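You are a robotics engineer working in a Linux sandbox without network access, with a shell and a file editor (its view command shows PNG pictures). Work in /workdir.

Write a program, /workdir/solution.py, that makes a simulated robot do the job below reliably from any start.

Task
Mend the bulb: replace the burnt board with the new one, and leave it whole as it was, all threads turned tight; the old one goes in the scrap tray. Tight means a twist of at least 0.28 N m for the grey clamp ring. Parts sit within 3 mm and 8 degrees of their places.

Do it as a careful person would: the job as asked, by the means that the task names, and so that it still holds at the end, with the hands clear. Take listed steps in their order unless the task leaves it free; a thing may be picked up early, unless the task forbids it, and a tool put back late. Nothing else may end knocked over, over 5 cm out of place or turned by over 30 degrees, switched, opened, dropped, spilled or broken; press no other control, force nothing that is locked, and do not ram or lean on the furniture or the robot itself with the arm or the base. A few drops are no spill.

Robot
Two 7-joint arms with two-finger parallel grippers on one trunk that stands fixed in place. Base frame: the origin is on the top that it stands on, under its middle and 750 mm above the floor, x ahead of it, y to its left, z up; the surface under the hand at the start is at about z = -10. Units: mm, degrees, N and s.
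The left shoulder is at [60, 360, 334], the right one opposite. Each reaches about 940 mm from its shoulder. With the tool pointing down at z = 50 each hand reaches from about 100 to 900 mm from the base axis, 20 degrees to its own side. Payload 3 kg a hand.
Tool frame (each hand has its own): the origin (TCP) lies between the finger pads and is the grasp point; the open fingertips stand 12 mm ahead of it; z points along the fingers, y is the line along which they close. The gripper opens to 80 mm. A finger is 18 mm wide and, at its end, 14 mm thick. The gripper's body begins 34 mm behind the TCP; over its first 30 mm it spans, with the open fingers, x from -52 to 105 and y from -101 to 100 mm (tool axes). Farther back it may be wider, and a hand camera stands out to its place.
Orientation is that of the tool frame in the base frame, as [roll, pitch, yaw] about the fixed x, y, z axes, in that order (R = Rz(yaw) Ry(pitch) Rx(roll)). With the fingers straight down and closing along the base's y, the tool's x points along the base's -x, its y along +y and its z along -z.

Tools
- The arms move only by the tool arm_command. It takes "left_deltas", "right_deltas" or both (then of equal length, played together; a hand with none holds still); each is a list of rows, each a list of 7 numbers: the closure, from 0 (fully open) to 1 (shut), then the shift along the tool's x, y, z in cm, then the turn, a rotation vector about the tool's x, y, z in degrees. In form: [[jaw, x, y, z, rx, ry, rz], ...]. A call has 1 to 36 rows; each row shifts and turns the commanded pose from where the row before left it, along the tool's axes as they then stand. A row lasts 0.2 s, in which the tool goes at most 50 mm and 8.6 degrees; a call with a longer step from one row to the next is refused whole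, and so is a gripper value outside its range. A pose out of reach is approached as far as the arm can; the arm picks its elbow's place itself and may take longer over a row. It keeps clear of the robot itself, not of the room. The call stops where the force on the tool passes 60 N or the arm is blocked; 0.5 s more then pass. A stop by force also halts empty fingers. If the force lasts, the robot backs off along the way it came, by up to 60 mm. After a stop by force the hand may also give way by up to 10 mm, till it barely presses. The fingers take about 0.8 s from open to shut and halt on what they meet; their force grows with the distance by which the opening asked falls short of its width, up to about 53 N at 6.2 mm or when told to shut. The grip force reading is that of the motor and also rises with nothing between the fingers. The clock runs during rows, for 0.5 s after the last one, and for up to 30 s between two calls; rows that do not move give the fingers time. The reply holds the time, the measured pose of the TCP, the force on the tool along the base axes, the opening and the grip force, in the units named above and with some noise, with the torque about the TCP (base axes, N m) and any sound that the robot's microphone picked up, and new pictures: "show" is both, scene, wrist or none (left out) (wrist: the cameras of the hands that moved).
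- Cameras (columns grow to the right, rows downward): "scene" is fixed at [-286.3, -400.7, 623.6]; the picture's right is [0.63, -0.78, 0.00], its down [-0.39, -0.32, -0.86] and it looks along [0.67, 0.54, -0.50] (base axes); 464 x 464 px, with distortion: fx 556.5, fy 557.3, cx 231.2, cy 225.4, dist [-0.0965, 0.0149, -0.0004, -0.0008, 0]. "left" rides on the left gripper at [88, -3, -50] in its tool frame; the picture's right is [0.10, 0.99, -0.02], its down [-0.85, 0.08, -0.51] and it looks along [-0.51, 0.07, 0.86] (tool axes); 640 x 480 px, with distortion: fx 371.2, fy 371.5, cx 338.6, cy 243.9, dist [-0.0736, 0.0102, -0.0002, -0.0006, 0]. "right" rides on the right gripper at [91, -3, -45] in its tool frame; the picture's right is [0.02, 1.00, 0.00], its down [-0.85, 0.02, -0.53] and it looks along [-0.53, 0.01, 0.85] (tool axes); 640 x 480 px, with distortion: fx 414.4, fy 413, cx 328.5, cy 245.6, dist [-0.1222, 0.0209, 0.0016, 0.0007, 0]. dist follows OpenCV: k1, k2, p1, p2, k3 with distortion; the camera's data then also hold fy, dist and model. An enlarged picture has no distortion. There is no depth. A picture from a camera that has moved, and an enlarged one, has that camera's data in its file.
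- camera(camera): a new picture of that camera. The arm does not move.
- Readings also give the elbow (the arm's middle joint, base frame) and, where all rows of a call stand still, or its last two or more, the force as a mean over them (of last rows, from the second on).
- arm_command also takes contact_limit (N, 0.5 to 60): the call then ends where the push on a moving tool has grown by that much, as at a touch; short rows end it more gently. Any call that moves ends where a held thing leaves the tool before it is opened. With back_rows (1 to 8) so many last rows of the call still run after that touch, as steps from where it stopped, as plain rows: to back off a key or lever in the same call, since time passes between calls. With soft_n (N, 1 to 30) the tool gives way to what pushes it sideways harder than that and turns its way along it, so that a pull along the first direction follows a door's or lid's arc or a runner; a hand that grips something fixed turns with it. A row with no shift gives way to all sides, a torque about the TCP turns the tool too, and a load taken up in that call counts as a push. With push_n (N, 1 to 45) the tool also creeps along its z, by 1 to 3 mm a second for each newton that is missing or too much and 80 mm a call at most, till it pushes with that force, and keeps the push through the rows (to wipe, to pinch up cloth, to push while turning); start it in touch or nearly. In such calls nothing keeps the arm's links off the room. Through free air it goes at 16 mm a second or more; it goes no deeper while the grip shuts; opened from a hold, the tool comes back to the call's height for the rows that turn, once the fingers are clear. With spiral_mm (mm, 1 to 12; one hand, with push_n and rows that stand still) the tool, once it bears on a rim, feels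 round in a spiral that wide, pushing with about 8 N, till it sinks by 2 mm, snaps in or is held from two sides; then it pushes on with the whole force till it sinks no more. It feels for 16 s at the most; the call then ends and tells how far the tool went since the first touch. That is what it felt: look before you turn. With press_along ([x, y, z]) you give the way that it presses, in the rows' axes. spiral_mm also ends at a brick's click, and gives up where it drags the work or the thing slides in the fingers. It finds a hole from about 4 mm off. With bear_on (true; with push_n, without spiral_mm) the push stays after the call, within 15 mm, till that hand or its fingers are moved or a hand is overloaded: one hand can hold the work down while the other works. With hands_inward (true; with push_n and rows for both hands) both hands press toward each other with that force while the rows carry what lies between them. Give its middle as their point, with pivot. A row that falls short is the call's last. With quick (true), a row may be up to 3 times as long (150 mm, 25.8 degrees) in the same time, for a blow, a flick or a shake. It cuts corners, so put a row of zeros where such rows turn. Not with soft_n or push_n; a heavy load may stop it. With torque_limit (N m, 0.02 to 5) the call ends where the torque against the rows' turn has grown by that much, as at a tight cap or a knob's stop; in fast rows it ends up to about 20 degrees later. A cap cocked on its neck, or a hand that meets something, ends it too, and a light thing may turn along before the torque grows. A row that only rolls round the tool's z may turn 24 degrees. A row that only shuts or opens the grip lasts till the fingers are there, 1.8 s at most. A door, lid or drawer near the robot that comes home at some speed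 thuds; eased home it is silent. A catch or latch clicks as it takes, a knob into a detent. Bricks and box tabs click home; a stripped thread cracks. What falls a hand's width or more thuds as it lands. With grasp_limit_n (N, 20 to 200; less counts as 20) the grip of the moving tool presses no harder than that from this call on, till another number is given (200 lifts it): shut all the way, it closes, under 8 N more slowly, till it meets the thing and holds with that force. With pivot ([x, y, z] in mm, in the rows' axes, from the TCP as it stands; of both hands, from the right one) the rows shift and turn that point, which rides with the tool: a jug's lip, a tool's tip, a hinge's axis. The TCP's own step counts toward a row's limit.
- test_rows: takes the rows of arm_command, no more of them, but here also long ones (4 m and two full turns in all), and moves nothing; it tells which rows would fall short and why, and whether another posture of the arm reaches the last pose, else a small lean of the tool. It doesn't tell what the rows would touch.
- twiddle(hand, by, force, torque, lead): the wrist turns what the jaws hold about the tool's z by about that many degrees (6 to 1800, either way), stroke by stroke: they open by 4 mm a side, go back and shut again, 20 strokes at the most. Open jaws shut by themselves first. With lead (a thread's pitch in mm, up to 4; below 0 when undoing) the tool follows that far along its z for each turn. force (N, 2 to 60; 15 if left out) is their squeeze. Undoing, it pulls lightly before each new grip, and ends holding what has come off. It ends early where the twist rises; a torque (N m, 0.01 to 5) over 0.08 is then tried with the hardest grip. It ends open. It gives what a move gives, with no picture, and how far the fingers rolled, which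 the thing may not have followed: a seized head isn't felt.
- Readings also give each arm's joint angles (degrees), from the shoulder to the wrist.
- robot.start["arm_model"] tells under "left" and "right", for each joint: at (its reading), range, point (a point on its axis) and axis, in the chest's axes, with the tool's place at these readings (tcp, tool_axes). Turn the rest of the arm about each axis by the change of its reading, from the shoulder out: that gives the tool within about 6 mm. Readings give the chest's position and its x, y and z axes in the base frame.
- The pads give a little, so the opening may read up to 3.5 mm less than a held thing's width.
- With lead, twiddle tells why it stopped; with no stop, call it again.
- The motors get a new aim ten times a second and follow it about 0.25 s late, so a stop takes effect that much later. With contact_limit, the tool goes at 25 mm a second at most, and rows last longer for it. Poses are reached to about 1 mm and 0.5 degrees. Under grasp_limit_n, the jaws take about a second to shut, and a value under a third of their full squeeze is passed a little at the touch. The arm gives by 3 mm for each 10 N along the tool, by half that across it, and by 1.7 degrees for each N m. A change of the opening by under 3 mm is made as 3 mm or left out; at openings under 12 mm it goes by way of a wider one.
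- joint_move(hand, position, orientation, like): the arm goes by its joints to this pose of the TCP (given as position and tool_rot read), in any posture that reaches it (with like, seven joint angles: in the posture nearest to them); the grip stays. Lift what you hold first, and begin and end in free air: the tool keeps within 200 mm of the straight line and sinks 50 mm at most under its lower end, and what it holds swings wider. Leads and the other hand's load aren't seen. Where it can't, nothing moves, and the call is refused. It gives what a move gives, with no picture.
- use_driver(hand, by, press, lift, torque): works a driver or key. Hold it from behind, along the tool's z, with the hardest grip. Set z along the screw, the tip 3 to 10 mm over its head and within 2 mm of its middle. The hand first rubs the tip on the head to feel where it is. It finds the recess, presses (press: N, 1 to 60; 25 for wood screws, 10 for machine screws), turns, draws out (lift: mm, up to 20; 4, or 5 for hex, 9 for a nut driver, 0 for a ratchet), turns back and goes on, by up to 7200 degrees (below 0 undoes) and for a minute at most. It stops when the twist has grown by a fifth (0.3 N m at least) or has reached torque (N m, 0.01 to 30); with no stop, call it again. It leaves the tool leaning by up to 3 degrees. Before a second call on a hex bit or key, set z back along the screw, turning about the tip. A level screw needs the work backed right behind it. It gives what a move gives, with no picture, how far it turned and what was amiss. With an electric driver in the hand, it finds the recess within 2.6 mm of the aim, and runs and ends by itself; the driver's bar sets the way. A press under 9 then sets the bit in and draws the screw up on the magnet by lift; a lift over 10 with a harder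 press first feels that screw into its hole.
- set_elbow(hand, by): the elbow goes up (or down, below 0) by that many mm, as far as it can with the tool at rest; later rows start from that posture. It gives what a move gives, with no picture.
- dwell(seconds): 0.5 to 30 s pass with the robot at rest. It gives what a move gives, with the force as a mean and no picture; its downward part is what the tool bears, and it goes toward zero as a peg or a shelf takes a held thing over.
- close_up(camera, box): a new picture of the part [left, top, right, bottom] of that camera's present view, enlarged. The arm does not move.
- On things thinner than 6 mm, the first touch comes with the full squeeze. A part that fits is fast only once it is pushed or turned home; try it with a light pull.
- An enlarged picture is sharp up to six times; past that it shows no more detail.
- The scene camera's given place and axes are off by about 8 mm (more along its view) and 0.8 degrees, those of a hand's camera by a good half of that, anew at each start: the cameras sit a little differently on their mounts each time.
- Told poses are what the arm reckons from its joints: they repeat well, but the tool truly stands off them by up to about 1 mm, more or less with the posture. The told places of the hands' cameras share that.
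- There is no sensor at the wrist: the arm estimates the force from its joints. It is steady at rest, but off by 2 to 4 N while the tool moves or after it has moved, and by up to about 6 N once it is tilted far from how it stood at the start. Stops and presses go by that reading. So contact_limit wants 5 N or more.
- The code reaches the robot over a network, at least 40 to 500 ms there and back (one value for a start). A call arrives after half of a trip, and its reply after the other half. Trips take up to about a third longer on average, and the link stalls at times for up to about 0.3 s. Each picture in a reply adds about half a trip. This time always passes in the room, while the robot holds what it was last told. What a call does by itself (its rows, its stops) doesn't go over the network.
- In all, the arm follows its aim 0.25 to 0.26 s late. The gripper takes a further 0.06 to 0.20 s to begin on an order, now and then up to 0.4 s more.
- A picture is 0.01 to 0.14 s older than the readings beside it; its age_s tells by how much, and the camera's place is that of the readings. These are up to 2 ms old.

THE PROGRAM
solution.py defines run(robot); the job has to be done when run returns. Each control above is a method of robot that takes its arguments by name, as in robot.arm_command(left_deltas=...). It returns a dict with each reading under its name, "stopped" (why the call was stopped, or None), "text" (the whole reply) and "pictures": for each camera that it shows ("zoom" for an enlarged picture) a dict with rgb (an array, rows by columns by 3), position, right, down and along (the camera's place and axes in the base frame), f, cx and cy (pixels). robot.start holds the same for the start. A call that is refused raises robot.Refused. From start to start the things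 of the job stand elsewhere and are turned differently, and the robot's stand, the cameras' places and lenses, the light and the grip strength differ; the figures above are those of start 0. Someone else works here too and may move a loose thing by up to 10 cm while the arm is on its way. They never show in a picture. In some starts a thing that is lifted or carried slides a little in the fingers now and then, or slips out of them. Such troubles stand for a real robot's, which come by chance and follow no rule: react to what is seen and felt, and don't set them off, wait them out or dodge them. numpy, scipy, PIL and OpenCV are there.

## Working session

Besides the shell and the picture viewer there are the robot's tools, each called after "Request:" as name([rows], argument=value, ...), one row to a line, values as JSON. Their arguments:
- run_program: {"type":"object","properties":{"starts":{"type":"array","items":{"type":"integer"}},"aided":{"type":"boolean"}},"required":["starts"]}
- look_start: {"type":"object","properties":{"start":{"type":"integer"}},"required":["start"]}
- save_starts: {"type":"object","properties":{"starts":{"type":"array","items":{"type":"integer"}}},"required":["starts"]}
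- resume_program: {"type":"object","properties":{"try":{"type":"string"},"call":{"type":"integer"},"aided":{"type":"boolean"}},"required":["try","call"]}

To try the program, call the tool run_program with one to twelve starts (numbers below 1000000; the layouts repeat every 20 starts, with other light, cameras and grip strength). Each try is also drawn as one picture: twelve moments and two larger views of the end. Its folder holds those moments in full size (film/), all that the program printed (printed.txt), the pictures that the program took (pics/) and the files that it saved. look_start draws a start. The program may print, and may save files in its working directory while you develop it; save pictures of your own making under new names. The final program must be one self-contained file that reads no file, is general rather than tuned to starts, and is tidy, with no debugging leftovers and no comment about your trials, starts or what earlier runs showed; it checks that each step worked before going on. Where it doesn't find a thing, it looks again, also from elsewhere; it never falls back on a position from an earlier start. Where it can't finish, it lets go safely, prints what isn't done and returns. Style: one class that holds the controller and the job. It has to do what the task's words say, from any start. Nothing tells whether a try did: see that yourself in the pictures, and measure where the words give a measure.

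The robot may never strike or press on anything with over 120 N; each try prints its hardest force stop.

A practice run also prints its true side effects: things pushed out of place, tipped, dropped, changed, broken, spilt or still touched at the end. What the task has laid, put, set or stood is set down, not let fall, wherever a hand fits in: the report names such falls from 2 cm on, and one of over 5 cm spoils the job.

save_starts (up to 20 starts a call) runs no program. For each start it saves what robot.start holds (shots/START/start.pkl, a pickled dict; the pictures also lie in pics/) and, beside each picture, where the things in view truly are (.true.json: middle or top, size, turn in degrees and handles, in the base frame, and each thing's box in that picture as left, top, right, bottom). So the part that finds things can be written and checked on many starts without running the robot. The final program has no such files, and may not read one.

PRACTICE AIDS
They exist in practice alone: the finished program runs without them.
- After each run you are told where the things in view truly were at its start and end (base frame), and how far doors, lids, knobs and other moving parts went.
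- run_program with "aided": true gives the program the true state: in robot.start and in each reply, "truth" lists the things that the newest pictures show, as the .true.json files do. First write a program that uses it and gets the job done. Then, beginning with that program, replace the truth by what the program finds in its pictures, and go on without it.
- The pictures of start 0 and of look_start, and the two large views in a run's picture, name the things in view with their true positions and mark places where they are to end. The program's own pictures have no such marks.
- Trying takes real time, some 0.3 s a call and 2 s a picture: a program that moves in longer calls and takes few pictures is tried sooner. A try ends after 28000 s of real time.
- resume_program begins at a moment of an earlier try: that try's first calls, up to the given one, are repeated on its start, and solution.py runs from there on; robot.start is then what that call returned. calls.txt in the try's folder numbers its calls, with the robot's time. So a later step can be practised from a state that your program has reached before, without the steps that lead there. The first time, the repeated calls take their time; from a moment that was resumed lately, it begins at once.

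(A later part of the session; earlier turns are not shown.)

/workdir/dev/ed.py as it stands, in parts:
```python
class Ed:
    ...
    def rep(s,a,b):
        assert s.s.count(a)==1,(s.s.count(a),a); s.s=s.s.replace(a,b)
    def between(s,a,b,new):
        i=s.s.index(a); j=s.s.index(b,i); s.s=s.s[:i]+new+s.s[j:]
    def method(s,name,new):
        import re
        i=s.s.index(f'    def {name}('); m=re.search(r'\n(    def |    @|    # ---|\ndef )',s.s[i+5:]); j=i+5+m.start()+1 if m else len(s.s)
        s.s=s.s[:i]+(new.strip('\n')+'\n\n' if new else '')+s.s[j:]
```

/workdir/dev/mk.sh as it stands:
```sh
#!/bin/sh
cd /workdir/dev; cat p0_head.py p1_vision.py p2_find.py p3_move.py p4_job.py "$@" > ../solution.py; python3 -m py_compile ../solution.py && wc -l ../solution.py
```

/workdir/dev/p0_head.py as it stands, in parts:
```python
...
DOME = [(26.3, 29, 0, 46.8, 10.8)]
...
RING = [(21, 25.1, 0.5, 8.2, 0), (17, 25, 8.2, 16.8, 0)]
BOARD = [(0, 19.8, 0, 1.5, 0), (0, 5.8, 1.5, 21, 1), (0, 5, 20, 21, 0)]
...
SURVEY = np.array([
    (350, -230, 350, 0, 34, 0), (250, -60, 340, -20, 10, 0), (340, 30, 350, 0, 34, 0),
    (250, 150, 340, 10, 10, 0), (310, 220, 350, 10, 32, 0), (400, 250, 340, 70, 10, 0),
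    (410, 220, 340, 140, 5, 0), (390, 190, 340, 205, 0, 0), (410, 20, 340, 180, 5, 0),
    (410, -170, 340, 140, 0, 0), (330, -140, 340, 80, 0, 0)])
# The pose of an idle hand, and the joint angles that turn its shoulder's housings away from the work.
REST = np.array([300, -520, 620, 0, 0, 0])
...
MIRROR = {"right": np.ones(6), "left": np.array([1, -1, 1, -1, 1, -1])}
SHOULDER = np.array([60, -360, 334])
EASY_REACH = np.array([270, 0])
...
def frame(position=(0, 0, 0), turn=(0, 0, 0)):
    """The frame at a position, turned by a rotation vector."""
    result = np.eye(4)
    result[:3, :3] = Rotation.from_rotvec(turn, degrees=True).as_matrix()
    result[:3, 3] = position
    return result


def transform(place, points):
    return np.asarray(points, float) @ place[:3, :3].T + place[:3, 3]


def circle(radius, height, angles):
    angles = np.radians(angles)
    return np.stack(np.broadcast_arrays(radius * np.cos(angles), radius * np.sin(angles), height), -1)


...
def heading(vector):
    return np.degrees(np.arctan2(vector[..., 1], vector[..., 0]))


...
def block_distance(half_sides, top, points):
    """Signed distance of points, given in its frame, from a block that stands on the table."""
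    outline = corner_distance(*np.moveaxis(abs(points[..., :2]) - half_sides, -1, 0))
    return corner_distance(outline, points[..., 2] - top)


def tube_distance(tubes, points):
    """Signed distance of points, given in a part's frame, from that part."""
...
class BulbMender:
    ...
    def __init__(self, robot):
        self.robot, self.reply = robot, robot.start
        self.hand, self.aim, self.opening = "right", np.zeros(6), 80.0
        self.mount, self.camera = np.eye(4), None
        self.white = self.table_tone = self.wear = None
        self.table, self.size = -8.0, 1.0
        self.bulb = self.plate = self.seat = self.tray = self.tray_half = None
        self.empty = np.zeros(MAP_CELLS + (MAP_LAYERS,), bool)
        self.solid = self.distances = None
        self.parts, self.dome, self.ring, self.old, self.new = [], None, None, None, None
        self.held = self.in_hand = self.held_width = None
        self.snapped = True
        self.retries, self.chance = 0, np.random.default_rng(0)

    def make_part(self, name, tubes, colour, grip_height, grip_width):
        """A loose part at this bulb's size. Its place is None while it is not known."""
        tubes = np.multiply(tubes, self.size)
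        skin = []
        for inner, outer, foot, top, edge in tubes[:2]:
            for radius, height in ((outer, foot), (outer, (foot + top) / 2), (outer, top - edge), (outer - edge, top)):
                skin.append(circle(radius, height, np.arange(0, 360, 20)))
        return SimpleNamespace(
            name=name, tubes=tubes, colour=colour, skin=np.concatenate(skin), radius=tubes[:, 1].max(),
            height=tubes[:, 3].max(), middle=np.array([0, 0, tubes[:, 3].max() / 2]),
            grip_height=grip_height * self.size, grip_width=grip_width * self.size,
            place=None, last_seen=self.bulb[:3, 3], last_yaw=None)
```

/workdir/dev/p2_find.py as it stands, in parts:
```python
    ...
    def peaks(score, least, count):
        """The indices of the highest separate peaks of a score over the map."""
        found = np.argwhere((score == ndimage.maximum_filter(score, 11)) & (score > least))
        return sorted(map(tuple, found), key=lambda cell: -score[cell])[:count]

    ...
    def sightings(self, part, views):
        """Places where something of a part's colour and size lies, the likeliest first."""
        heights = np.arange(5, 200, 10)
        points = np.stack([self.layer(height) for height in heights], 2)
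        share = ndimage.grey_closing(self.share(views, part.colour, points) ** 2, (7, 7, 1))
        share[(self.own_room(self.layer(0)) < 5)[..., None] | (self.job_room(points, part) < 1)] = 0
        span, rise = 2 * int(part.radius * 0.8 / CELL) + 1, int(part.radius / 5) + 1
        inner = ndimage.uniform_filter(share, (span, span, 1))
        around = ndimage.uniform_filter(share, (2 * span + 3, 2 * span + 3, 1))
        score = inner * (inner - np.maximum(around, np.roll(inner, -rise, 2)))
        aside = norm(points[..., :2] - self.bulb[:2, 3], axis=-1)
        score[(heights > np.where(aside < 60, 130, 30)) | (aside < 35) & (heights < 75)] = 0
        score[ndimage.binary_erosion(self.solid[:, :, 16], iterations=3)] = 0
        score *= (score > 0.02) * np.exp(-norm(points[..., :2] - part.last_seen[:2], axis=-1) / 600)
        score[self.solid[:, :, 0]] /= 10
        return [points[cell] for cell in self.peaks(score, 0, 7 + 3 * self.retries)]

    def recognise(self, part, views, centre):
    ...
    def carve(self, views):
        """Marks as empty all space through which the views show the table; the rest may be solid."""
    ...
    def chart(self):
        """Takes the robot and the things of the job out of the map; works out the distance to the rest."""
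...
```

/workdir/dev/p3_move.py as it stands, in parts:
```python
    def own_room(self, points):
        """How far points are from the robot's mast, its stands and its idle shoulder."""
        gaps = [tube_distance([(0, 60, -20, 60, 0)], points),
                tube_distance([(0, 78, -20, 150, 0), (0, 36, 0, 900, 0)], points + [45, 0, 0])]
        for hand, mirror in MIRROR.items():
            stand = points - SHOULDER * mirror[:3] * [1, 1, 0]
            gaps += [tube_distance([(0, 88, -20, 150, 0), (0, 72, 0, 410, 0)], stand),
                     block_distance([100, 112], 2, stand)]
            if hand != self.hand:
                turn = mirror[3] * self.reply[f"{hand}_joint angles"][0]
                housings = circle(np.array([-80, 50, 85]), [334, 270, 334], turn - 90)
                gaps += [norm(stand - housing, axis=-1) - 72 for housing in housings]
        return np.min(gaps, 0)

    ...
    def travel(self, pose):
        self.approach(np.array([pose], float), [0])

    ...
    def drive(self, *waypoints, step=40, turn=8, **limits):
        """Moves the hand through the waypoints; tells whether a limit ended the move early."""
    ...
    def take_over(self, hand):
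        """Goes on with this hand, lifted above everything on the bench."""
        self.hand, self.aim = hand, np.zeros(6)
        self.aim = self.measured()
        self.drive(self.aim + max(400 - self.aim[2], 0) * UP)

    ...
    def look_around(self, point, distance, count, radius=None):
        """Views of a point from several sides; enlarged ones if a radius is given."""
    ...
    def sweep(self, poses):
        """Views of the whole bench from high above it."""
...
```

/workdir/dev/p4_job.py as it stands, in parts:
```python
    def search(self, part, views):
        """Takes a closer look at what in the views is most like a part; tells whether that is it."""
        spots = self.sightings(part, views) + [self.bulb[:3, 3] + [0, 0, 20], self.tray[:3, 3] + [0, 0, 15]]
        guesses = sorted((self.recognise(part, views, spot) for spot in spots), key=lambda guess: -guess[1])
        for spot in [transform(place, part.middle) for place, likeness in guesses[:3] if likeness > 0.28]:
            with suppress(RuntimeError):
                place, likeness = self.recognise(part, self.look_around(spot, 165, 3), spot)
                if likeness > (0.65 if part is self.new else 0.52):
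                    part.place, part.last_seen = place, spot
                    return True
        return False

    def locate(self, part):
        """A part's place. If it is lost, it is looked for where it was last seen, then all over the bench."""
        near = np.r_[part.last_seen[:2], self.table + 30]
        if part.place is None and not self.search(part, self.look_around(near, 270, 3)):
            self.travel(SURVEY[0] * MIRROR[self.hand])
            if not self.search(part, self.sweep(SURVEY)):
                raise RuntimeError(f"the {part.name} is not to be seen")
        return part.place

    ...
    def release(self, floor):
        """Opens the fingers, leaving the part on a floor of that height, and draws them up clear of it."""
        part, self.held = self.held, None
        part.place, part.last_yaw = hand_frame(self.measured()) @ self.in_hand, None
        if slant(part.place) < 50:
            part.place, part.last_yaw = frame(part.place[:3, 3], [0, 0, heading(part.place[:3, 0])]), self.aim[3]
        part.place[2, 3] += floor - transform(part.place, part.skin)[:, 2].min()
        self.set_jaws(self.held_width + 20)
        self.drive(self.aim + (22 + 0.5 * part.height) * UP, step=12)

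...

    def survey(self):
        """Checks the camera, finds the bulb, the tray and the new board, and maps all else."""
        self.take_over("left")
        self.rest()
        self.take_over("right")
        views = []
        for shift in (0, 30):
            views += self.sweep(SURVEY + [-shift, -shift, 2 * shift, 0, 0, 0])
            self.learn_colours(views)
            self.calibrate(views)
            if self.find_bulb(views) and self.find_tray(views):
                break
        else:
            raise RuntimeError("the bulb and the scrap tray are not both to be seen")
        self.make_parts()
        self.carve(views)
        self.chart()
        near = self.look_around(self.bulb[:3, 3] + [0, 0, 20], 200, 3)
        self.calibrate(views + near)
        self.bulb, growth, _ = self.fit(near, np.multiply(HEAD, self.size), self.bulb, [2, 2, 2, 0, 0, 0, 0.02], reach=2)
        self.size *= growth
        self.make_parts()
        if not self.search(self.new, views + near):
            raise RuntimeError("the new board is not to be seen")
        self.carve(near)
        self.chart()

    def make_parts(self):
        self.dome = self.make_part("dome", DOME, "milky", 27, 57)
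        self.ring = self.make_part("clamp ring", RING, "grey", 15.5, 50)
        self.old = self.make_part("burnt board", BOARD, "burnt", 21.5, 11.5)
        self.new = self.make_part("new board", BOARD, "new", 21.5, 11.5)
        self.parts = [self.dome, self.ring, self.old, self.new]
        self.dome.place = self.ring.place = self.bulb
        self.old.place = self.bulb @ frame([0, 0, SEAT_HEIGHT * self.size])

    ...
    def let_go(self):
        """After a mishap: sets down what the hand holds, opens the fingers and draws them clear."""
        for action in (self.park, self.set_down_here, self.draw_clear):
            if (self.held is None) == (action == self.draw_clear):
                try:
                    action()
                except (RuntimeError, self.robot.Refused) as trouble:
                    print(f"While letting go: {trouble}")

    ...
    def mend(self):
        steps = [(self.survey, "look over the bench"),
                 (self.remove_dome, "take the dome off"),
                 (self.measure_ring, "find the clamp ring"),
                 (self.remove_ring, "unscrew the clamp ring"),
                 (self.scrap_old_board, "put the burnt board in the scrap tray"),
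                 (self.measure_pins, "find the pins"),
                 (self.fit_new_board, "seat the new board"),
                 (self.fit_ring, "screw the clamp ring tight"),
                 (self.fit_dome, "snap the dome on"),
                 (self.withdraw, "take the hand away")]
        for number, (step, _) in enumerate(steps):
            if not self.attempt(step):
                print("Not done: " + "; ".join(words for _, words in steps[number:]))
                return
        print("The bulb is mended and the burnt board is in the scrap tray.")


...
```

Request:
run_program(starts=[61,62,63,64,65,66,67,1132,1198,1009,1035,1070], aided=true)

```text
start 61: the program ran to its end; ended at 651 s after 384 calls; force stops 0; side effects: none; picture: runs/036_start61/film.png
truly, at the start (base frame, mm): new board middle [156.0, 207.0, 7.0], turned 146.0 degrees; white bulb dome middle [281.0, 245.0, 101.0], turned -86.0 degrees; scrap tray top [285.0, -19.0, 1.0], turned 67.0 degrees; frosted plastic cup middle [429.0, 591.0, 59.0], turned -133.0 degrees; leaflet middle [465.0, 175.0, 131.0], turned -89.0 degrees; scrap tray middle [285.0, -19.0, 9.0], turned 67.0 degrees
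truly, at the end (base frame, mm): white bulb dome middle [281.0, 245.0, 101.0], turned -87.0 degrees; burnt board middle [285.0, -19.0, 11.0], turned -86.0 degrees; scrap tray top [285.0, -19.0, 1.0], turned 67.0 degrees; leaflet middle [465.0, 175.0, 131.0], turned -89.0 degrees; scrap tray middle [285.0, -19.0, 9.0], turned 67.0 degrees; copper armature middle [570.0, -179.0, 53.0], turned 89.0 degrees
OK real 800 s

start 62: the program ran to its end; ended at 675 s after 423 calls; force stops 0; side effects: none; picture: runs/036_start62/film.png
truly, at the start (base frame, mm): new board middle [279.0, -21.0, 9.0], turned 95.0 degrees; white bulb dome middle [373.0, 116.0, 104.0], turned -88.0 degrees; scrap tray top [359.0, -54.0, 3.0], turned 91.0 degrees; leaflet middle [545.0, 39.0, 124.0], turned -92.0 degrees; spray bottle middle [685.0, -376.0, 134.0], turned -139.0 degrees; scrap tray middle [359.0, -54.0, 11.0], turned 91.0 degrees
truly, at the end (base frame, mm): white bulb dome middle [373.0, 116.0, 104.0], turned -87.0 degrees; burnt board middle [353.0, -55.0, 13.0], turned -84.0 degrees; scrap tray top [359.0, -54.0, 3.0], turned 91.0 degrees; leaflet middle [545.0, 39.0, 124.0], turned -92.0 degrees; scrap tray middle [359.0, -54.0, 11.0], turned 91.0 degrees
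OK real 828 s

start 63: the program ran to its end; ended at 798 s after 400 calls; force stops 0; side effects: none; picture: runs/036_start63/film.png
truly, at the start (base frame, mm): new board middle [363.0, -131.0, 8.0], turned 66.0 degrees; white bulb dome middle [342.0, 142.0, 97.0], turned -96.0 degrees; scrap tray top [355.0, -24.0, 2.0], turned -93.0 degrees; spray bottle middle [520.0, 572.0, 133.0], turned -67.0 degrees; leaflet middle [615.0, 197.0, 131.0], turned -99.0 degrees
truly, at the end (base frame, mm): white bulb dome middle [342.0, 142.0, 97.0], turned -96.0 degrees; burnt board middle [355.0, -24.0, 12.0], turned -116.0 degrees; scrap tray top [355.0, -23.0, 2.0], turned -93.0 degrees; scrap tray middle [355.0, -23.0, 10.0], turned -93.0 degrees; leaflet middle [615.0, 197.0, 131.0], turned -99.0 degrees
the new board is not to be seen / OK real 1037 s

start 64: the program ran to its end; ended at 561 s after 289 calls; force stops 0; side effects: none; picture: runs/036_start64/film.png
truly, at the start (base frame, mm): new board middle [135.0, 184.0, 10.0], turned 162.0 degrees; white bulb dome middle [214.0, 138.0, 106.0], turned -93.0 degrees; scrap tray top [158.0, -46.0, 3.0], turned -131.0 degrees; leaflet middle [432.0, 144.0, 135.0], turned -80.0 degrees; frosted plastic cup middle [358.0, 568.0, 62.0], turned 117.0 degrees; copper armature middle [213.0, 504.0, 53.0], turned -25.0 degrees
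truly, at the end (base frame, mm): white bulb dome middle [214.0, 138.0, 106.0], turned -113.0 degrees; burnt board middle [159.0, -46.0, 14.0], turned -3.0 degrees; scrap tray top [158.0, -46.0, 3.0], turned -131.0 degrees; leaflet middle [432.0, 144.0, 135.0], turned -80.0 degrees; scrap tray middle [158.0, -46.0, 12.0], turned -131.0 degrees
OK real 695 s

start 65: the program ran to its end; ended at 485 s after 290 calls; force stops 0; side effects: none; picture: runs/036_start65/film.png
truly, at the start (base frame, mm): new board middle [271.0, -130.0, 7.0], turned -104.0 degrees; white bulb dome middle [314.0, 74.0, 99.0], turned -86.0 degrees; scrap tray top [387.0, -35.0, 1.0], turned 45.0 degrees; leaflet middle [581.0, 108.0, 125.0], turned -86.0 degrees; scrap tray middle [387.0, -35.0, 9.0], turned 45.0 degrees
truly, at the end (base frame, mm): white bulb dome middle [314.0, 74.0, 99.0], turned -89.0 degrees; burnt board middle [387.0, -35.0, 11.0], turned 164.0 degrees; scrap tray top [387.0, -35.0, 1.0], turned 45.0 degrees; scrap tray middle [387.0, -35.0, 9.0], turned 45.0 degrees; leaflet middle [581.0, 108.0, 125.0], turned -86.0 degrees
OK real 660 s

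start 66: the program ran to its end; ended at 201 s after 97 calls; force stops 0; side effects: none; picture: runs/036_start66/film.png
truly, at the start (base frame, mm): new board middle [263.0, 64.0, 7.0], turned -37.0 degrees; white bulb dome middle [374.0, 157.0, 108.0], turned -96.0 degrees; scrap tray top [313.0, -57.0, 0.0], turned -99.0 degrees; leaflet middle [632.0, 117.0, 139.0], turned -95.0 degrees; spray bottle middle [707.0, 486.0, 130.0], turned -83.0 degrees; copper armature middle [464.0, -260.0, 48.0], turned -94.0 degrees; scrap tray middle [313.0, -57.0, 8.0], turned -99.0 degrees
truly, at the end (base frame, mm): new board middle [263.0, 64.0, 7.0], turned -37.0 degrees; white bulb dome middle [374.0, 157.0, 108.0], turned -96.0 degrees; scrap tray top [313.0, -57.0, 0.0], turned -99.0 degrees; scrap tray middle [313.0, -57.0, 8.0], turned -99.0 degrees
the new board is not to be seen / CRASH Traceback (most recent call last):|  File "solution.py", line 1536, in run|    try: spy.m.mend()|         ~~~~~~~~~~^^|  File "solution.py", line 1453, in mend|    if not self.attempt(step):|           ~~~~~~~~~~~~^^^^^^|  File "solution.py", line 1510, in attempt|    s.step=step.__name__; print('STEP',step.__name__,'call',s.robot.n); r=BulbMender.attempt(s,step)|                                                                          ~~~~~~~~~~~~~~~~~~^^^^^^^^|  File "solution.py", line 1434, in attempt|    step()|    ~~~~^^|  File "solution.py", line 1250, in survey|    self.learn_colours(views)|    ~~~~~~~~~~~~~~~~~~^^^^^^^|  File "solution.py", line 244, in learn_colours|    self.white = np.median(np.concatenate(whites), 0) * [1, 1, 0]|                           ~~~~~~~~~~~~~~^^^^^^^^|ValueError: need at least one array to concatenate| real 527 s

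start 67: the program ran to its end; ended at 223 s after 113 calls; force stops 0; side effects: none; picture: runs/036_start67/film.png
truly, at the start (base frame, mm): new board middle [194.0, 64.0, 3.0], turned -90.0 degrees; white bulb dome middle [364.0, 65.0, 104.0], turned -91.0 degrees; scrap tray top [294.0, -99.0, -4.0], turned -43.0 degrees; leaflet middle [627.0, -32.0, 115.0], turned -88.0 degrees; frosted plastic cup middle [420.0, -340.0, 55.0], turned 63.0 degrees
truly, at the end (base frame, mm): new board middle [194.0, 64.0, 3.0], turned -90.0 degrees; scrap tray top [294.0, -99.0, -4.0], turned -43.0 degrees; scrap tray middle [294.0, -99.0, 5.0], turned -43.0 degrees
the new board is not to be seen / CRASH Traceback (most recent call last):|  File "solution.py", line 1536, in run|    try: spy.m.mend()|         ~~~~~~~~~~^^|  File "solution.py", line 1453, in mend|    if not self.attempt(step):|           ~~~~~~~~~~~~^^^^^^|  File "solution.py", line 1510, in attempt|    s.step=step.__name__; print('STEP',step.__name__,'call',s.robot.n); r=BulbMender.attempt(s,step)|                                                                          ~~~~~~~~~~~~~~~~~~^^^^^^^^|  File "solution.py", line 1434, in attempt|    step()|    ~~~~^^|  File "solution.py", line 1250, in survey|    self.learn_colours(views)|    ~~~~~~~~~~~~~~~~~~^^^^^^^|  File "solution.py", line 244, in learn_colours|    self.white = np.median(np.concatenate(whites), 0) * [1, 1, 0]|                           ~~~~~~~~~~~~~~^^^^^^^^|ValueError: need at least one array to concatenate| real 532 s

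start 1132: the program ran to its end; ended at 822 s after 428 calls; force stops 0; side effects: none; picture: runs/036_start1132/film.png
truly, at the start (base frame, mm): new board middle [215.0, 12.0, 7.0], turned 19.0 degrees; white bulb dome middle [201.0, 126.0, 96.0], turned -85.0 degrees; scrap tray top [168.0, -100.0, 1.0], turned 43.0 degrees; leaflet middle [415.0, 111.0, 121.0], turned -91.0 degrees
truly, at the end (base frame, mm): new board middle [201.0, 126.0, 89.0], turned -85.0 degrees; grey clamp ring middle [201.0, 126.0, 82.0], turned -43.0 degrees; white bulb dome middle [287.0, -116.0, 24.0], turned -90.0 degrees; burnt board middle [168.0, -92.0, 11.0], turned -104.0 degrees; scrap tray top [168.0, -100.0, 1.0], turned 43.0 degrees; leaflet middle [415.0, 111.0, 121.0], turned -91.0 degrees
the burnt board is not seen in the scrap tray / the dome slipped out of the fingers / the dome is not to be seen / the hand finds no free way x4 / Not done: snap the dome on; take the hand away real 949 s

start 1198: the program ran to its end; ended at 923 s after 479 calls; force stops 0; side effects: none; picture: runs/036_start1198/film.png
truly, at the start (base frame, mm): new board middle [235.0, -100.0, 3.0], turned -179.0 degrees; white bulb dome middle [245.0, 66.0, 95.0], turned -90.0 degrees; scrap tray top [259.0, -235.0, -4.0], turned -90.0 degrees; spray bottle middle [402.0, -440.0, 127.0], turned -34.0 degrees; leaflet middle [430.0, 79.0, 129.0], turned -100.0 degrees; scrap tray middle [259.0, -235.0, 4.0], turned -90.0 degrees
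truly, at the end (base frame, mm): white bulb dome middle [245.0, 66.0, 95.0], turned -91.0 degrees; burnt board middle [268.0, -231.0, 7.0], turned -90.0 degrees; scrap tray top [259.0, -235.0, -4.0], turned -90.0 degrees; leaflet middle [430.0, 79.0, 129.0], turned -100.0 degrees; scrap tray middle [259.0, -235.0, 4.0], turned -90.0 degrees
the new board is not to be seen / the burnt board is not seen in the scrap tray / the new board slipped out of the fingers / the arm did not get there: out of reach / OK real 1134 s

start 1009: the program ran to its end; ended at 581 s after 364 calls; force stops 0; side effects: none; picture: runs/036_start1009/film.png
truly, at the start (base frame, mm): new board middle [342.0, -104.0, 3.0], turned 141.0 degrees; white bulb dome middle [323.0, 32.0, 101.0], turned -95.0 degrees; scrap tray top [313.0, -275.0, -4.0], turned -88.0 degrees; leaflet middle [554.0, 118.0, 121.0], turned -83.0 degrees; scrap tray middle [313.0, -275.0, 3.0], turned -88.0 degrees; copper armature middle [313.0, 170.0, 47.0], turned -55.0 degrees
truly, at the end (base frame, mm): white bulb dome middle [323.0, 32.0, 101.0], turned -19.0 degrees; burnt board middle [320.0, -269.0, 7.0], turned -115.0 degrees; scrap tray top [313.0, -275.0, -4.0], turned -88.0 degrees; copper armature middle [313.0, 170.0, 47.0], turned -55.0 degrees; leaflet middle [554.0, 118.0, 121.0], turned -83.0 degrees
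the dome slipped out of the fingers / OK real 821 s

start 1035: the program ran to its end; ended at 962 s after 565 calls; force stops 0; side effects: none; picture: runs/036_start1035/film.png
truly, at the start (base frame, mm): new board middle [185.0, 50.0, 2.0], turned -121.0 degrees; white bulb dome middle [314.0, 143.0, 102.0], turned -86.0 degrees; spray bottle middle [588.0, -208.0, 125.0], turned 151.0 degrees; copper armature middle [358.0, 289.0, 46.0], turned 149.0 degrees; leaflet middle [575.0, 181.0, 124.0], turned -87.0 degrees; scrap tray middle [405.0, 21.0, 2.0], turned -96.0 degrees
truly, at the end (base frame, mm): white bulb dome middle [314.0, 143.0, 102.0], turned -86.0 degrees; burnt board middle [395.0, 24.0, 5.0], turned -97.0 degrees; scrap tray top [406.0, 21.0, -6.0], turned -95.0 degrees; scrap tray middle [406.0, 21.0, 2.0], turned -95.0 degrees; leaflet middle [575.0, 181.0, 124.0], turned -87.0 degrees; copper armature middle [358.0, 289.0, 46.0], turned 149.0 degrees; spray bottle middle [588.0, -208.0, 125.0], turned 151.0 degrees
the new board is not to be seen / the clamp ring slipped out of the fingers / OK real 1260 s

start 1070: the program ran to its end; ended at 775 s after 417 calls; force stops 0; side effects: none; picture: runs/036_start1070/film.png
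truly, at the start (base frame, mm): new board middle [307.0, 162.0, 11.0], turned -83.0 degrees; white bulb dome middle [342.0, 273.0, 112.0], turned -84.0 degrees; scrap tray top [370.0, -30.0, 3.0], turned -70.0 degrees; spray bottle middle [539.0, 60.0, 134.0], turned 14.0 degrees; leaflet middle [519.0, 391.0, 123.0], turned -74.0 degrees; scrap tray middle [370.0, -30.0, 12.0], turned -70.0 degrees; frosted plastic cup middle [513.0, -218.0, 62.0], turned -19.0 degrees
truly, at the end (base frame, mm): new board middle [342.0, 273.0, 104.0], turned -84.0 degrees; white bulb dome middle [342.0, 273.0, 112.0], turned -85.0 degrees; burnt board middle [373.0, -30.0, 15.0], turned -91.0 degrees; scrap tray top [370.0, -30.0, 3.0], turned -70.0 degrees; spray bottle middle [539.0, 60.0, 134.0], turned 14.0 degrees; scrap tray middle [370.0, -30.0, 12.0], turned -70.0 degrees; frosted plastic cup middle [513.0, -218.0, 62.0], turned -19.0 degrees
the new board slipped out of the fingers / OK real 974 s
```

```bash
cd /workdir/runs && awk '/FAULT/{f=1} f' 036_start1132/log.txt | grep -v "far RECOG" | sed -E 's/ +/ /g; s/ yaw[-0-9.]+//g; s/head pan[^]]*\]//' | grep -B14 -A8 -m1 "no free way" | cut -c1-190; grep -h -B1 "not seen in the scrap" 036_start1{132,198}/log.txt | cut -c1-170; grep -B3 "did not get there" 036_start1198/log.txt | cut -c1-330
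```

```text
APPROACH look_around [183.8 5.5 204.7 80. -15. 0. ] 147/400 clear 38 slack 35
 #407 t786.7 n23 [443.8, 291.1, 287.3] [179.7, -30.0, -19.7] F [-0.4, -0.4, -2.6] Mz 0.24 w 32.0 0.1 q [-82, -51, 128, 69, 8, 67, -101]
 #408 set_elbow 31.279418099919326 [85.0, -74.0, 490.1] -> [142.1, -104.0, 518.9] [443.9, 291.1, 287.7] 32.0 0.1 q [-102, -41, 163, 69, -20, 68, -88] 1.6999999999999318 None
APPROACH look_around [443.5 291.4 288.3 160. 30. 0. ] 2/400 clear 12 slack 11
SEARCH [443.6 291.3 288. 160.1 30. -0.1] [372.8 314.3 257.3 0. -15. 0. ] 15 4 0.1s
 #411 t796.7 n35 [372.7, 314.2, 257.2] [-179.9, 14.9, -179.9] F [-0.6, 0.0, 0.4] Mz 0.2 w 32.0 0.0 q [-69, -57, 114, 77, 40, 66, 47]
 #412 set_elbow 64.40798429724242 [33.0, -68.1, 476.8] -> [122.1, -112.1, 538.0] [373.0, 314.3, 257.5] 32.0 0.0 q [-98, -37, 161, 79, -2, 58, 68] 2.0 None
APPROACH look_around [372.8 314.3 257.3 0. -15. 0. ] 2/400 clear 44 slack 21
SEARCH [372.9 314.3 257.4 0. -15. 0. ] [443.5 291.4 288.3 160. 30. 0. ] 15 4 0.6s
 #415 t806.8 n31 [443.1, 290.9, 287.7] [179.9, -30.1, -20.1] F [-2.7, 0.8, -1.6] Mz 0.14 w 32.0 0.0 q [-87, -46, 139, 70, -1, 67, -96]
APPROACH look_around [443.5 291.4 288.3 160. 30. 0. ] 2/400 clear 13 slack 11
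NEAR RECOGNISE 82 dome [513. 291. 24.5] [507.1 276.2 30.6] ax[-57.2 0.9 -2.6] q 0.57 TRUE [287.0, -116.0] [-14.0, 63.0] tilt90
 #417 t810.3 n1 [443.7, 292.0, 287.8] [179.9, -30.1, -20.2] F [-2.1, 0.5, -0.6] Mz 0.23 w 72.0 0.0 q [-88, -47, 139, 69, -1, 67, -96] grasp_l200
APPROACH failed 0 of 475 pick_up
Mishap: the hand finds no free way
 #418 t811.4 n1 [443.7, 292.0, 287.8] [179.9, -30.1, -20.2] F [-2.1, 0.6, -0.7] Mz 0.24 w 80.1 0.1 q [-88, -47, 139, 69, -1, 67, -96] grasp_l200
 #419 t812.3 n1 [443.8, 292.0, 287.8] [179.9, -30.1, -20.2] F [-2.1, 0.5, -0.6] Mz 0.24 w 80.1 0.1 q [-88, -47, 139, 69, -1, 67, -96]
 #420 t813.4 n1 [443.7, 292.0, 287.7] [179.9, -30.1, -20.2] F [-2.1, 0.5, -0.6] Mz 0.24 w 69.9 0.1 q [-88, -47, 139, 69, -1, 67, -96] grasp_l200
APPROACH failed 0 of 475 pick_up
Mishap: the hand finds no free way
 #421 t814.5 n1 [443.7, 292.0, 287.7] [179.9, -30.1, -20.2] F [-2.0, 0.6, -0.6] Mz 0.23 w 80.1 0.1 q [-88, -47, 139, 69, -1, 67, -96] grasp_l200
 #422 t815.4 n1 [443.7, 292.1, 287.7] [179.9, -30.1, -20.2] F [-2.1, 0.5, -0.5] Mz 0.25 w 80.1 0.1 q [-88, -47, 139, 69, -1, 67, -96]
 #423 t816.5 n1 [443.7, 292.0, 287.7] [179.9, -30.1, -20.2] F [-2.0, 0.5, -0.6] Mz 0.23 w 68.1 0.0 q [-88, -47, 139, 69, -1, 67, -96] grasp_l200
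CONFIRM 25 burnt board None was [168.6 -98.6   1.6] sup 0.48 TRUE [168.0, -92.0] [1.0, 21.0] tilt0 yaw-104.0
Mishap: the burnt board is not seen in the scrap tray
--
CONFIRM 45 burnt board None was [ 260.1 -232.    -3.5] sup 0.49 TRUE [268.0, -231.0] [-4.0, 17.0] tilt0 yaw-90.0
Mishap: the burnt board is not seen in the scrap tray
CONFIRM 84 dome [139.  -19.6  -7.7] ax[-0.2 -0.1 57.3] yaw169.9 was [138.8 -19.4  -7.7] sup 1.00 TRUE [139.0, -19.0] [-8.0, 39.0] tilt0 yaw79.0
   #443 t870.3 n2 [139.7, -20.4, 60.6] [180.0, 0.1, 0.0] F [-2.3, -0.6, 1.4] Mz 0.05 w 76.7 0.1 q [-61, -10, 146, 162, 33, 10, -127]
   #444 t872.2 n10 [139.0, -20.6, 46.2] [-180.0, 0.1, 0.5] F [-1.5, -0.1, 1.8] Mz 0.09 w 76.7 0.0 q [-74, -12, 160, 161, 34, 7, -128] contact9 right hand out of reach, approached as far as the arm can: row 4 (row 4: the arm would meet the robot's body; short by 4.0 mm and 0.0 degrees)
Mishap: the arm did not get there: out of reach
```

```bash
cd /workdir/runs && python3 - <<'E'
import glob,re,numpy as np,collections
D=collections.defaultdict(list)
for f in sorted(glob.glob('028*/log.txt')+glob.glob('03[56]*/log.txt')):
    for l in open(f):
        m=re.search(r'NEAR RECOGNISE \d+ (.*?) \[.*?\] \[(.*?)\].* q ([\d.]+) TRUE \[(.*?)\]',l)
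        if m: D[m[1],bool(np.linalg.norm(np.array(m[2].split(),float)[:2]-np.array(m[4].split(','),float))<28)].append(float(m[3]))
for k in sorted(D): print(k,len(D[k]),sorted(D[k])[:12] if k[1] else sorted(D[k])[-10:])
E
cd ../dev; grep -n "MIRROR\|self.hand" p*.py | grep -v probe | cut -c1-150
```

```text
('burnt board', False) 22 [0.3, 0.31, 0.33, 0.37, 0.38, 0.43, 0.43, 0.46, 0.47, 0.47]
('burnt board', True) 6 [0.3, 0.74, 0.77, 0.78, 0.79, 0.82]
('clamp ring', False) 1 [0.2]
('clamp ring', True) 12 [0.6, 0.63, 0.66, 0.66, 0.68, 0.69, 0.7, 0.7, 0.71, 0.73, 0.73, 0.76]
('dome', False) 11 [0.28, 0.34, 0.36, 0.36, 0.39, 0.45, 0.46, 0.46, 0.48, 0.57]
('dome', True) 21 [0.4, 0.43, 0.81, 0.9, 0.91, 0.92, 0.94, 0.95, 0.95, 0.96, 0.96, 0.97]
('new board', False) 50 [0.39, 0.4, 0.41, 0.42, 0.42, 0.44, 0.49, 0.51, 0.55, 0.57]
('new board', True) 47 [0.77, 0.81, 0.84, 0.86, 0.86, 0.87, 0.88, 0.88, 0.88, 0.89, 0.89, 0.89]
p0_head.py:49:MIRROR = {"right": np.ones(6), "left": np.array([1, -1, 1, -1, 1, -1])}
p0_head.py:156:        self.hand, self.aim, self.opening = "right", np.zeros(6), 80.0
p3_move.py:5:        for hand, mirror in MIRROR.items():
p3_move.py:9:            if hand != self.hand:
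p3_move.py:39:        flange = tools[:, :3, 3] - 207 * axis - SHOULDER * MIRROR[self.hand][:3]
p3_move.py:45:        turn = (poses[:, 3] - heading(wrists)) * MIRROR[self.hand][3]
p3_move.py:61:        return SHOULDER * MIRROR[self.hand][:3] + wrists[:, None] + FOREARM[:, :2] @ axes
p3_move.py:96:            return "fall short" not in self.robot.test_rows(**{f"{self.hand}_deltas": rows})["text"]
p3_move.py:177:        return np.array(self.reply[f"{self.hand}_{name}"], float)
p3_move.py:198:            self.reply = self.robot.arm_command(**{f"{self.hand}_deltas": self.rows(stretch)}, **limits)
p3_move.py:214:        top = SHOULDER * MIRROR[self.hand][:3] + self.elbows(self.wrists(hand_frame([self.aim])))[0]
p3_move.py:218:                self.reply = self.robot.set_elbow(hand=self.hand, by=float(max(astray[2], 10)))
p3_move.py:241:        self.hand, self.aim = hand, np.zeros(6)
p3_move.py:247:        self.drive(REST * MIRROR[self.hand])
p3_move.py:249:            self.reply = self.robot.joint_move(hand=self.hand, position=self.aim[:3].tolist(),
p3_move.py:256:        view = self.make_view(self.robot.camera(camera=self.hand)["pictures"][self.hand], self.measured(), self.width())
p3_move.py:269:        reply = self.robot.close_up(camera=self.hand, box=[int(edge) for edge in (*middle - half, *middle + half)])
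p3_move.py:294:        for pose in poses * MIRROR[self.hand]:
p4_job.py:17:            self.travel(SURVEY[0] * MIRROR[self.hand])
p4_job.py:469:        self.travel(SURVEY[2] * MIRROR[self.hand] * [1, 1, 1, 1, 0, 0])
```

```bash
cd /workdir/dev && cat > e14.py <<'E'
from ed import Ed
with Ed('p0_head.py') as e:
    e.between('# The pose of an idle hand','SHOULDER = ','''# The pose of the idle left hand, and the joint angles that turn its shoulder away from the work.
REST = np.array([300, 520, 620, 0, 0, 0])
REST_JOINTS = [25, -50, -26, 110, -22, 115, -2]
# The right shoulder, and the middle of the table's area that this arm reaches easily.
''')
    e.rep('''        self.robot, self.reply = robot, robot.start
''','''        self.robot, self.reply = robot, robot.start
        self.mishaps = (RuntimeError, ValueError, cv2.error, robot.Refused)
''')
    e.rep('''def make_part(self, name, tubes, colour, grip_height, grip_width):''','''def make_part(self, name, tubes, colour, least_likeness, grip_height, grip_width):''')
    e.between('            name=name, tubes=tubes','            grip_height=','''            name=name, colour=colour, least_likeness=least_likeness, tubes=tubes, skin=np.concatenate(skin),
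            radius=tubes[:, 1].max(), height=tubes[:, 3].max(), middle=np.array([0, 0, tubes[:, 3].max() / 2]),
''')
with Ed('p2_find.py') as e:
    e.rep('''        score[self.solid[:, :, 0]] /= 10
        return [points[cell] for cell in self.peaks(score, 0, 7 + 3 * self.retries)]
''','''        anywhere = self.peaks(score, 0, 7 + 2 * self.retries)
        on_bare_table = self.peaks(score * ~self.solid[:, :, :1], 0, 4 + self.retries)
        return [points[cell] for cell in dict.fromkeys(anywhere + on_bare_table)]
''')
    e.rep("Places where something of a part's colour and size lies, the likeliest first.","Places where something of a part's colour and size lies.")
with Ed('p3_move.py') as e:
    e.between('        for hand, mirror in MIRROR','        return np.min(gaps, 0)','''        right, left = (points - SHOULDER * [1, side, 0] for side in (1, -1))
        for stand in (right, left):
            gaps += [tube_distance([(0, 88, -20, 150, 0), (0, 72, 0, 410, 0)], stand),
                     block_distance([100, 112], 2, stand)]
        housings = circle(np.array([-80, 50, 85]), [334, 270, 334], -90 - self.reply["left_joint angles"][0])
        gaps += [norm(left - housing, axis=-1) - 72 for housing in housings]
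''')
    e.s=e.s.replace(' * MIRROR[self.hand][:3]','').replace('(poses[:, 3] - heading(wrists)) * MIRROR[self.hand][3]','poses[:, 3] - heading(wrists)')
    e.method('rest','')
    e.rep('''        views = []
        for pose in poses * MIRROR[self.hand]:''','''        if self.distances is not None:
            self.travel(poses[0])
        views = []
        for pose in poses:''')
with Ed('p4_job.py') as e:
    e.rep("if likeness > (0.65 if part is self.new else 0.52):","if likeness > part.least_likeness:")
    e.between('        if part.place is None and not self.search','        return part.place','''        if part.place is None and not (self.search(part, self.look_around(near, 270, 3))
                                       or self.search(part, self.sweep(SURVEY))):
            raise RuntimeError(f"the {part.name} is not to be seen")
''')
    e.rep("SURVEY[2] * MIRROR[self.hand] * [1, 1, 1, 1, 0, 0]","SURVEY[2] * [1, 1, 1, 1, 0, 0]")
    e.between('    def survey(self):','        views = []\n        for shift','''    def stow_left_arm(self):
        self.take_over("left")
        self.drive(REST)
        with suppress(self.robot.Refused):
            self.reply = self.robot.joint_move(hand="left", position=REST[:3].tolist(),
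                                               orientation=[180, 0, 180], like=REST_JOINTS)
        self.take_over("right")

    def survey(self):
        """Checks the camera, finds the bulb, the tray and the new board, and maps all else."""
''')
    e.rep('''        if not self.search(self.new, views + near):
            raise RuntimeError("the new board is not to be seen")
        self.carve(near)
        self.chart()
''','''        self.search(self.new, views + near)
        self.carve(near)
        self.chart()
''')
    e.rep('''        steps = [(self.survey, "look over the bench"),
''','''        steps = [(self.stow_left_arm, "take the left arm out of the way"),
                 (self.survey, "look over the bench"),
                 (self.chart, "find the new board"),
''')
    e.between('        self.dome = self.make_part','        self.parts = [','''        self.dome = self.make_part("dome", DOME, "milky", 0.68, grip_height=27, grip_width=57)
        self.ring = self.make_part("clamp ring", RING, "grey", 0.48, grip_height=15.5, grip_width=50)
        self.old = self.make_part("burnt board", BOARD, "burnt", 0.56, grip_height=21.5, grip_width=11.5)
        self.new = self.make_part("new board", BOARD, "new", 0.66, grip_height=21.5, grip_width=11.5)
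''')
    e.s=e.s.replace('except (RuntimeError, self.robot.Refused) as trouble','except self.mishaps as trouble')
    e.rep('''            part.place, part.last_yaw = frame(part.place[:3, 3], [0, 0, heading(part.place[:3, 0])]), self.aim[3]
''','''            # A slanted part rights itself: a board about the grip on its post, the others about their foot.
            pivot = transform(part.place, [0, 0, part.grip_height * (self.held_width < part.radius)])
            part.place, part.last_yaw = frame(pivot, [0, 0, heading(part.place[:3, 0])]), self.aim[3]
''')
E
python3 e14.py; grep -n MIRROR p*.py; ./mk.sh wrap.py; grep -n -B3 -A6 "def take_over" p3_move.py
```

```text
1542 ../solution.py
234-        """Goes slowly to a pose; tells whether the hand touched something on the way."""
235-        return self.drive(pose, step=step, contact_limit=force)
236-
237:    def take_over(self, hand):
238-        """Goes on with this hand, lifted above everything on the bench."""
239-        self.hand, self.aim = hand, np.zeros(6)
240-        self.aim = self.measured()
241-        self.drive(self.aim + max(400 - self.aim[2], 0) * UP)
242-
243-    # ------------------------------------------------------------------ looking
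```

Request:
run_program(starts=[66,67,68,69,70,71,72,78,1132,1113,1054,1077], aided=true)

```text
start 66: the program ran to its end; ended at 629 s after 342 calls; force stops 0; side effects: none; picture: runs/037_start66/film.png
truly, at the start (base frame, mm): new board middle [263.0, 64.0, 7.0], turned -37.0 degrees; white bulb dome middle [374.0, 157.0, 108.0], turned -96.0 degrees; scrap tray top [313.0, -57.0, 0.0], turned -99.0 degrees; leaflet middle [632.0, 117.0, 139.0], turned -95.0 degrees; scrap tray middle [313.0, -57.0, 8.0], turned -99.0 degrees; copper armature middle [266.0, 287.0, 48.0], turned 71.0 degrees
truly, at the end (base frame, mm): white bulb dome middle [374.0, 157.0, 108.0], turned -97.0 degrees; burnt board middle [313.0, -56.0, 11.0], turned -96.0 degrees; scrap tray top [313.0, -57.0, 0.0], turned -99.0 degrees; scrap tray middle [313.0, -57.0, 8.0], turned -99.0 degrees; leaflet middle [632.0, 117.0, 139.0], turned -95.0 degrees; copper armature middle [266.0, 287.0, 48.0], turned 71.0 degrees
OK real 733 s

start 67: the program ran to its end; ended at 507 s after 313 calls; force stops 1, the hardest at 60 N; side effects: none; picture: runs/037_start67/film.png
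truly, at the start (base frame, mm): new board middle [194.0, 64.0, 3.0], turned -90.0 degrees; white bulb dome middle [364.0, 65.0, 104.0], turned -91.0 degrees; scrap tray top [294.0, -99.0, -4.0], turned -43.0 degrees; leaflet middle [627.0, -32.0, 115.0], turned -88.0 degrees; frosted plastic cup middle [420.0, -340.0, 55.0], turned 63.0 degrees
truly, at the end (base frame, mm): white bulb dome middle [364.0, 65.0, 104.0], turned -93.0 degrees; burnt board middle [296.0, -98.0, 8.0], turned -87.0 degrees; scrap tray top [294.0, -99.0, -4.0], turned -43.0 degrees; scrap tray middle [294.0, -99.0, 5.0], turned -43.0 degrees; leaflet middle [627.0, -32.0, 115.0], turned -88.0 degrees
the arm did not get there: stopped in row 10 (right hand): the force on the tool passed its limit at 6 / OK real 704 s

start 68: the program ran to its end; ended at 492 s after 285 calls; force stops 0; side effects: none; picture: runs/037_start68/film.png
truly, at the start (base frame, mm): white bulb dome middle [327.0, 232.0, 108.0], turned -87.0 degrees; scrap tray top [407.0, 61.0, 0.0], turned -86.0 degrees; spray bottle middle [505.0, 591.0, 131.0], turned -71.0 degrees; leaflet middle [577.0, 221.0, 135.0], turned -88.0 degrees; scrap tray middle [407.0, 61.0, 8.0], turned -86.0 degrees
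truly, at the end (base frame, mm): white bulb dome middle [327.0, 232.0, 108.0], turned -88.0 degrees; burnt board middle [400.0, 60.0, 11.0], turned -97.0 degrees; scrap tray top [407.0, 61.0, 0.0], turned -86.0 degrees; scrap tray middle [407.0, 61.0, 8.0], turned -86.0 degrees; leaflet middle [577.0, 221.0, 135.0], turned -88.0 degrees
OK real 705 s

start 69: the program ran to its end; ended at 454 s after 279 calls; force stops 0; side effects: none; picture: runs/037_start69/film.png
truly, at the start (base frame, mm): new board middle [342.0, -104.0, 3.0], turned 141.0 degrees; white bulb dome middle [323.0, 33.0, 101.0], turned -95.0 degrees; scrap tray top [314.0, -274.0, -4.0], turned -88.0 degrees; leaflet middle [554.0, 119.0, 121.0], turned -83.0 degrees; copper armature middle [313.0, 170.0, 47.0], turned -55.0 degrees; scrap tray middle [314.0, -274.0, 3.0], turned -88.0 degrees
truly, at the end (base frame, mm): white bulb dome middle [323.0, 33.0, 101.0], turned -96.0 degrees; burnt board middle [321.0, -268.0, 7.0], turned -114.0 degrees; scrap tray top [314.0, -274.0, -4.0], turned -88.0 degrees; copper armature middle [313.0, 170.0, 47.0], turned -55.0 degrees; leaflet middle [554.0, 119.0, 121.0], turned -83.0 degrees
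OK real 640 s

start 70: the program ran to its end; ended at 667 s after 422 calls; force stops 0; side effects: none; picture: runs/037_start70/film.png
truly, at the start (base frame, mm): new board middle [307.0, 162.0, 11.0], turned -83.0 degrees; white bulb dome middle [342.0, 273.0, 112.0], turned -84.0 degrees; scrap tray top [370.0, -30.0, 3.0], turned -70.0 degrees; spray bottle middle [539.0, 60.0, 134.0], turned 14.0 degrees; leaflet middle [519.0, 391.0, 123.0], turned -74.0 degrees; scrap tray middle [370.0, -30.0, 12.0], turned -70.0 degrees; frosted plastic cup middle [513.0, -218.0, 62.0], turned -19.0 degrees
truly, at the end (base frame, mm): white bulb dome middle [342.0, 273.0, 112.0], turned -85.0 degrees; burnt board middle [370.0, -30.0, 15.0], turned -84.0 degrees; scrap tray top [370.0, -30.0, 3.0], turned -70.0 degrees; spray bottle middle [539.0, 60.0, 134.0], turned 14.0 degrees; scrap tray middle [370.0, -30.0, 12.0], turned -70.0 degrees; frosted plastic cup middle [513.0, -218.0, 62.0], turned -19.0 degrees
OK real 766 s

start 71: the program ran to its end; ended at 668 s after 453 calls; force stops 0; side effects: spray was pushed out of place; picture: runs/037_start71/film.png
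truly, at the start (base frame, mm): new board middle [358.0, -70.0, 3.0], turned 74.0 degrees; white bulb dome middle [292.0, 78.0, 96.0], turned -87.0 degrees; scrap tray top [182.0, -15.0, -3.0], turned -130.0 degrees; frosted plastic cup middle [549.0, -348.0, 56.0], turned 170.0 degrees; leaflet middle [568.0, -22.0, 124.0], turned -85.0 degrees; spray bottle middle [351.0, -362.0, 128.0], turned -100.0 degrees
truly, at the end (base frame, mm): new board middle [340.0, -100.0, 3.0], turned -146.0 degrees; grey clamp ring middle [280.0, 200.0, 1.0], turned -47.0 degrees; white bulb dome middle [160.0, 141.0, 16.0], turned 23.0 degrees; burnt board middle [183.0, -14.0, 7.0], turned -17.0 degrees; scrap tray top [183.0, -14.0, -3.0], turned -130.0 degrees; scrap tray middle [183.0, -14.0, 5.0], turned -130.0 degrees; leaflet middle [568.0, -22.0, 124.0], turned -85.0 degrees; cooling fan middle [322.0, -538.0, 3.0], turned -106.0 degrees
the hand finds no free way x6 / While letting go: the arm did not get there: out of reach x2 / Not done: seat the new board; screw the clamp ring real 788 s

start 72: the program ran to its end; ended at 535 s after 292 calls; force stops 0; side effects: none; picture: runs/037_start72/film.png
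truly, at the start (base frame, mm): new board middle [215.0, 12.0, 7.0], turned 19.0 degrees; white bulb dome middle [201.0, 126.0, 96.0], turned -85.0 degrees; scrap tray top [168.0, -100.0, 1.0], turned 43.0 degrees; leaflet middle [415.0, 111.0, 121.0], turned -91.0 degrees; copper armature middle [239.0, 460.0, 53.0], turned 163.0 degrees
truly, at the end (base frame, mm): white bulb dome middle [201.0, 126.0, 96.0], turned -83.0 degrees; burnt board middle [169.0, -97.0, 11.0], turned -19.0 degrees; scrap tray top [168.0, -100.0, 1.0], turned 43.0 degrees; leaflet middle [415.0, 111.0, 121.0], turned -91.0 degrees; scrap tray middle [168.0, -100.0, 8.0], turned 43.0 degrees
OK real 794 s

start 78: the program ran to its end; ended at 678 s after 418 calls; force stops 0; side effects: none; picture: runs/037_start78/film.png
truly, at the start (base frame, mm): new board middle [235.0, -100.0, 3.0], turned -179.0 degrees; white bulb dome middle [245.0, 66.0, 95.0], turned -90.0 degrees; leaflet middle [430.0, 79.0, 129.0], turned -100.0 degrees; copper armature middle [576.0, 407.0, 50.0], turned -29.0 degrees
truly, at the end (base frame, mm): white bulb dome middle [245.0, 66.0, 95.0], turned -91.0 degrees; burnt board middle [258.0, -238.0, 7.0], turned -110.0 degrees; scrap tray top [259.0, -235.0, -4.0], turned -90.0 degrees; leaflet middle [430.0, 79.0, 129.0], turned -100.0 degrees; scrap tray middle [259.0, -235.0, 4.0], turned -90.0 degrees
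OK real 866 s

start 1132: the program ran to its end; ended at 832 s after 457 calls; force stops 0; side effects: none; picture: runs/037_start1132/film.png
truly, at the start (base frame, mm): new board middle [215.0, 12.0, 7.0], turned 19.0 degrees; white bulb dome middle [201.0, 126.0, 96.0], turned -85.0 degrees; scrap tray top [168.0, -100.0, 1.0], turned 43.0 degrees; leaflet middle [415.0, 111.0, 121.0], turned -91.0 degrees
truly, at the end (base frame, mm): white bulb dome middle [201.0, 126.0, 96.0], turned -93.0 degrees; burnt board middle [168.0, -98.0, 11.0], turned -5.0 degrees; scrap tray top [168.0, -100.0, 1.0], turned 43.0 degrees; leaflet middle [415.0, 111.0, 121.0], turned -91.0 degrees; scrap tray middle [168.0, -100.0, 8.0], turned 43.0 degrees
the dome slipped out of the fingers / OK real 959 s

start 1113: the program ran to its end; ended at 871 s after 464 calls; force stops 0; side effects: none; picture: runs/037_start1113/film.png
truly, at the start (base frame, mm): new board middle [136.0, 31.0, 8.0], turned 91.0 degrees; white bulb dome middle [279.0, 129.0, 100.0], turned -88.0 degrees; scrap tray top [290.0, -54.0, 2.0], turned 162.0 degrees; spray bottle middle [516.0, -152.0, 133.0], turned -140.0 degrees; leaflet middle [446.0, 241.0, 121.0], turned -88.0 degrees; scrap tray middle [290.0, -54.0, 11.0], turned 162.0 degrees
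truly, at the end (base frame, mm): white bulb dome middle [279.0, 129.0, 100.0], turned -90.0 degrees; burnt board middle [290.0, -56.0, 12.0], turned -88.0 degrees; scrap tray top [290.0, -57.0, 2.0], turned 162.0 degrees; scrap tray middle [290.0, -57.0, 11.0], turned 162.0 degrees; spray bottle middle [516.0, -152.0, 133.0], turned -140.0 degrees; leaflet middle [446.0, 241.0, 121.0], turned -88.0 degrees
the clamp ring slipped out of the fingers / OK real 973 s

start 1054: the program ran to its end; ended at 835 s after 441 calls; force stops 0; side effects: none; picture: runs/037_start1054/film.png
truly, at the start (base frame, mm): new board middle [257.0, -37.0, 2.0], turned 28.0 degrees; white bulb dome middle [234.0, 158.0, 93.0], turned -92.0 degrees; leaflet middle [485.0, 121.0, 118.0], turned -89.0 degrees
truly, at the end (base frame, mm): white bulb dome middle [234.0, 158.0, 93.0], turned -112.0 degrees; leaflet middle [485.0, 121.0, 118.0], turned -89.0 degrees; scrap tray middle [121.0, -10.0, 4.0], turned -166.0 degrees
the burnt board slipped out of the fingers / OK real 973 s

start 1077: the program ran to its end; ended at 552 s after 334 calls; force stops 0; side effects: none; picture: runs/037_start1077/film.png
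truly, at the start (base frame, mm): new board middle [267.0, 104.0, 9.0], turned 14.0 degrees; white bulb dome middle [331.0, 192.0, 99.0], turned -95.0 degrees; scrap tray top [330.0, -80.0, 4.0], turned -106.0 degrees; copper armature middle [369.0, 347.0, 50.0], turned -100.0 degrees; leaflet middle [562.0, 241.0, 139.0], turned -102.0 degrees; frosted plastic cup middle [515.0, -262.0, 62.0], turned -45.0 degrees; scrap tray middle [330.0, -80.0, 12.0], turned -106.0 degrees
truly, at the end (base frame, mm): white bulb dome middle [331.0, 192.0, 99.0], turned -94.0 degrees; burnt board middle [330.0, -79.0, 14.0], turned -95.0 degrees; scrap tray top [330.0, -80.0, 4.0], turned -106.0 degrees; scrap tray middle [330.0, -80.0, 12.0], turned -106.0 degrees; leaflet middle [562.0, 241.0, 139.0], turned -102.0 degrees; frosted plastic cup middle [515.0, -262.0, 62.0], turned -45.0 degrees
the new board slipped out of the fingers / OK real 778 s
```

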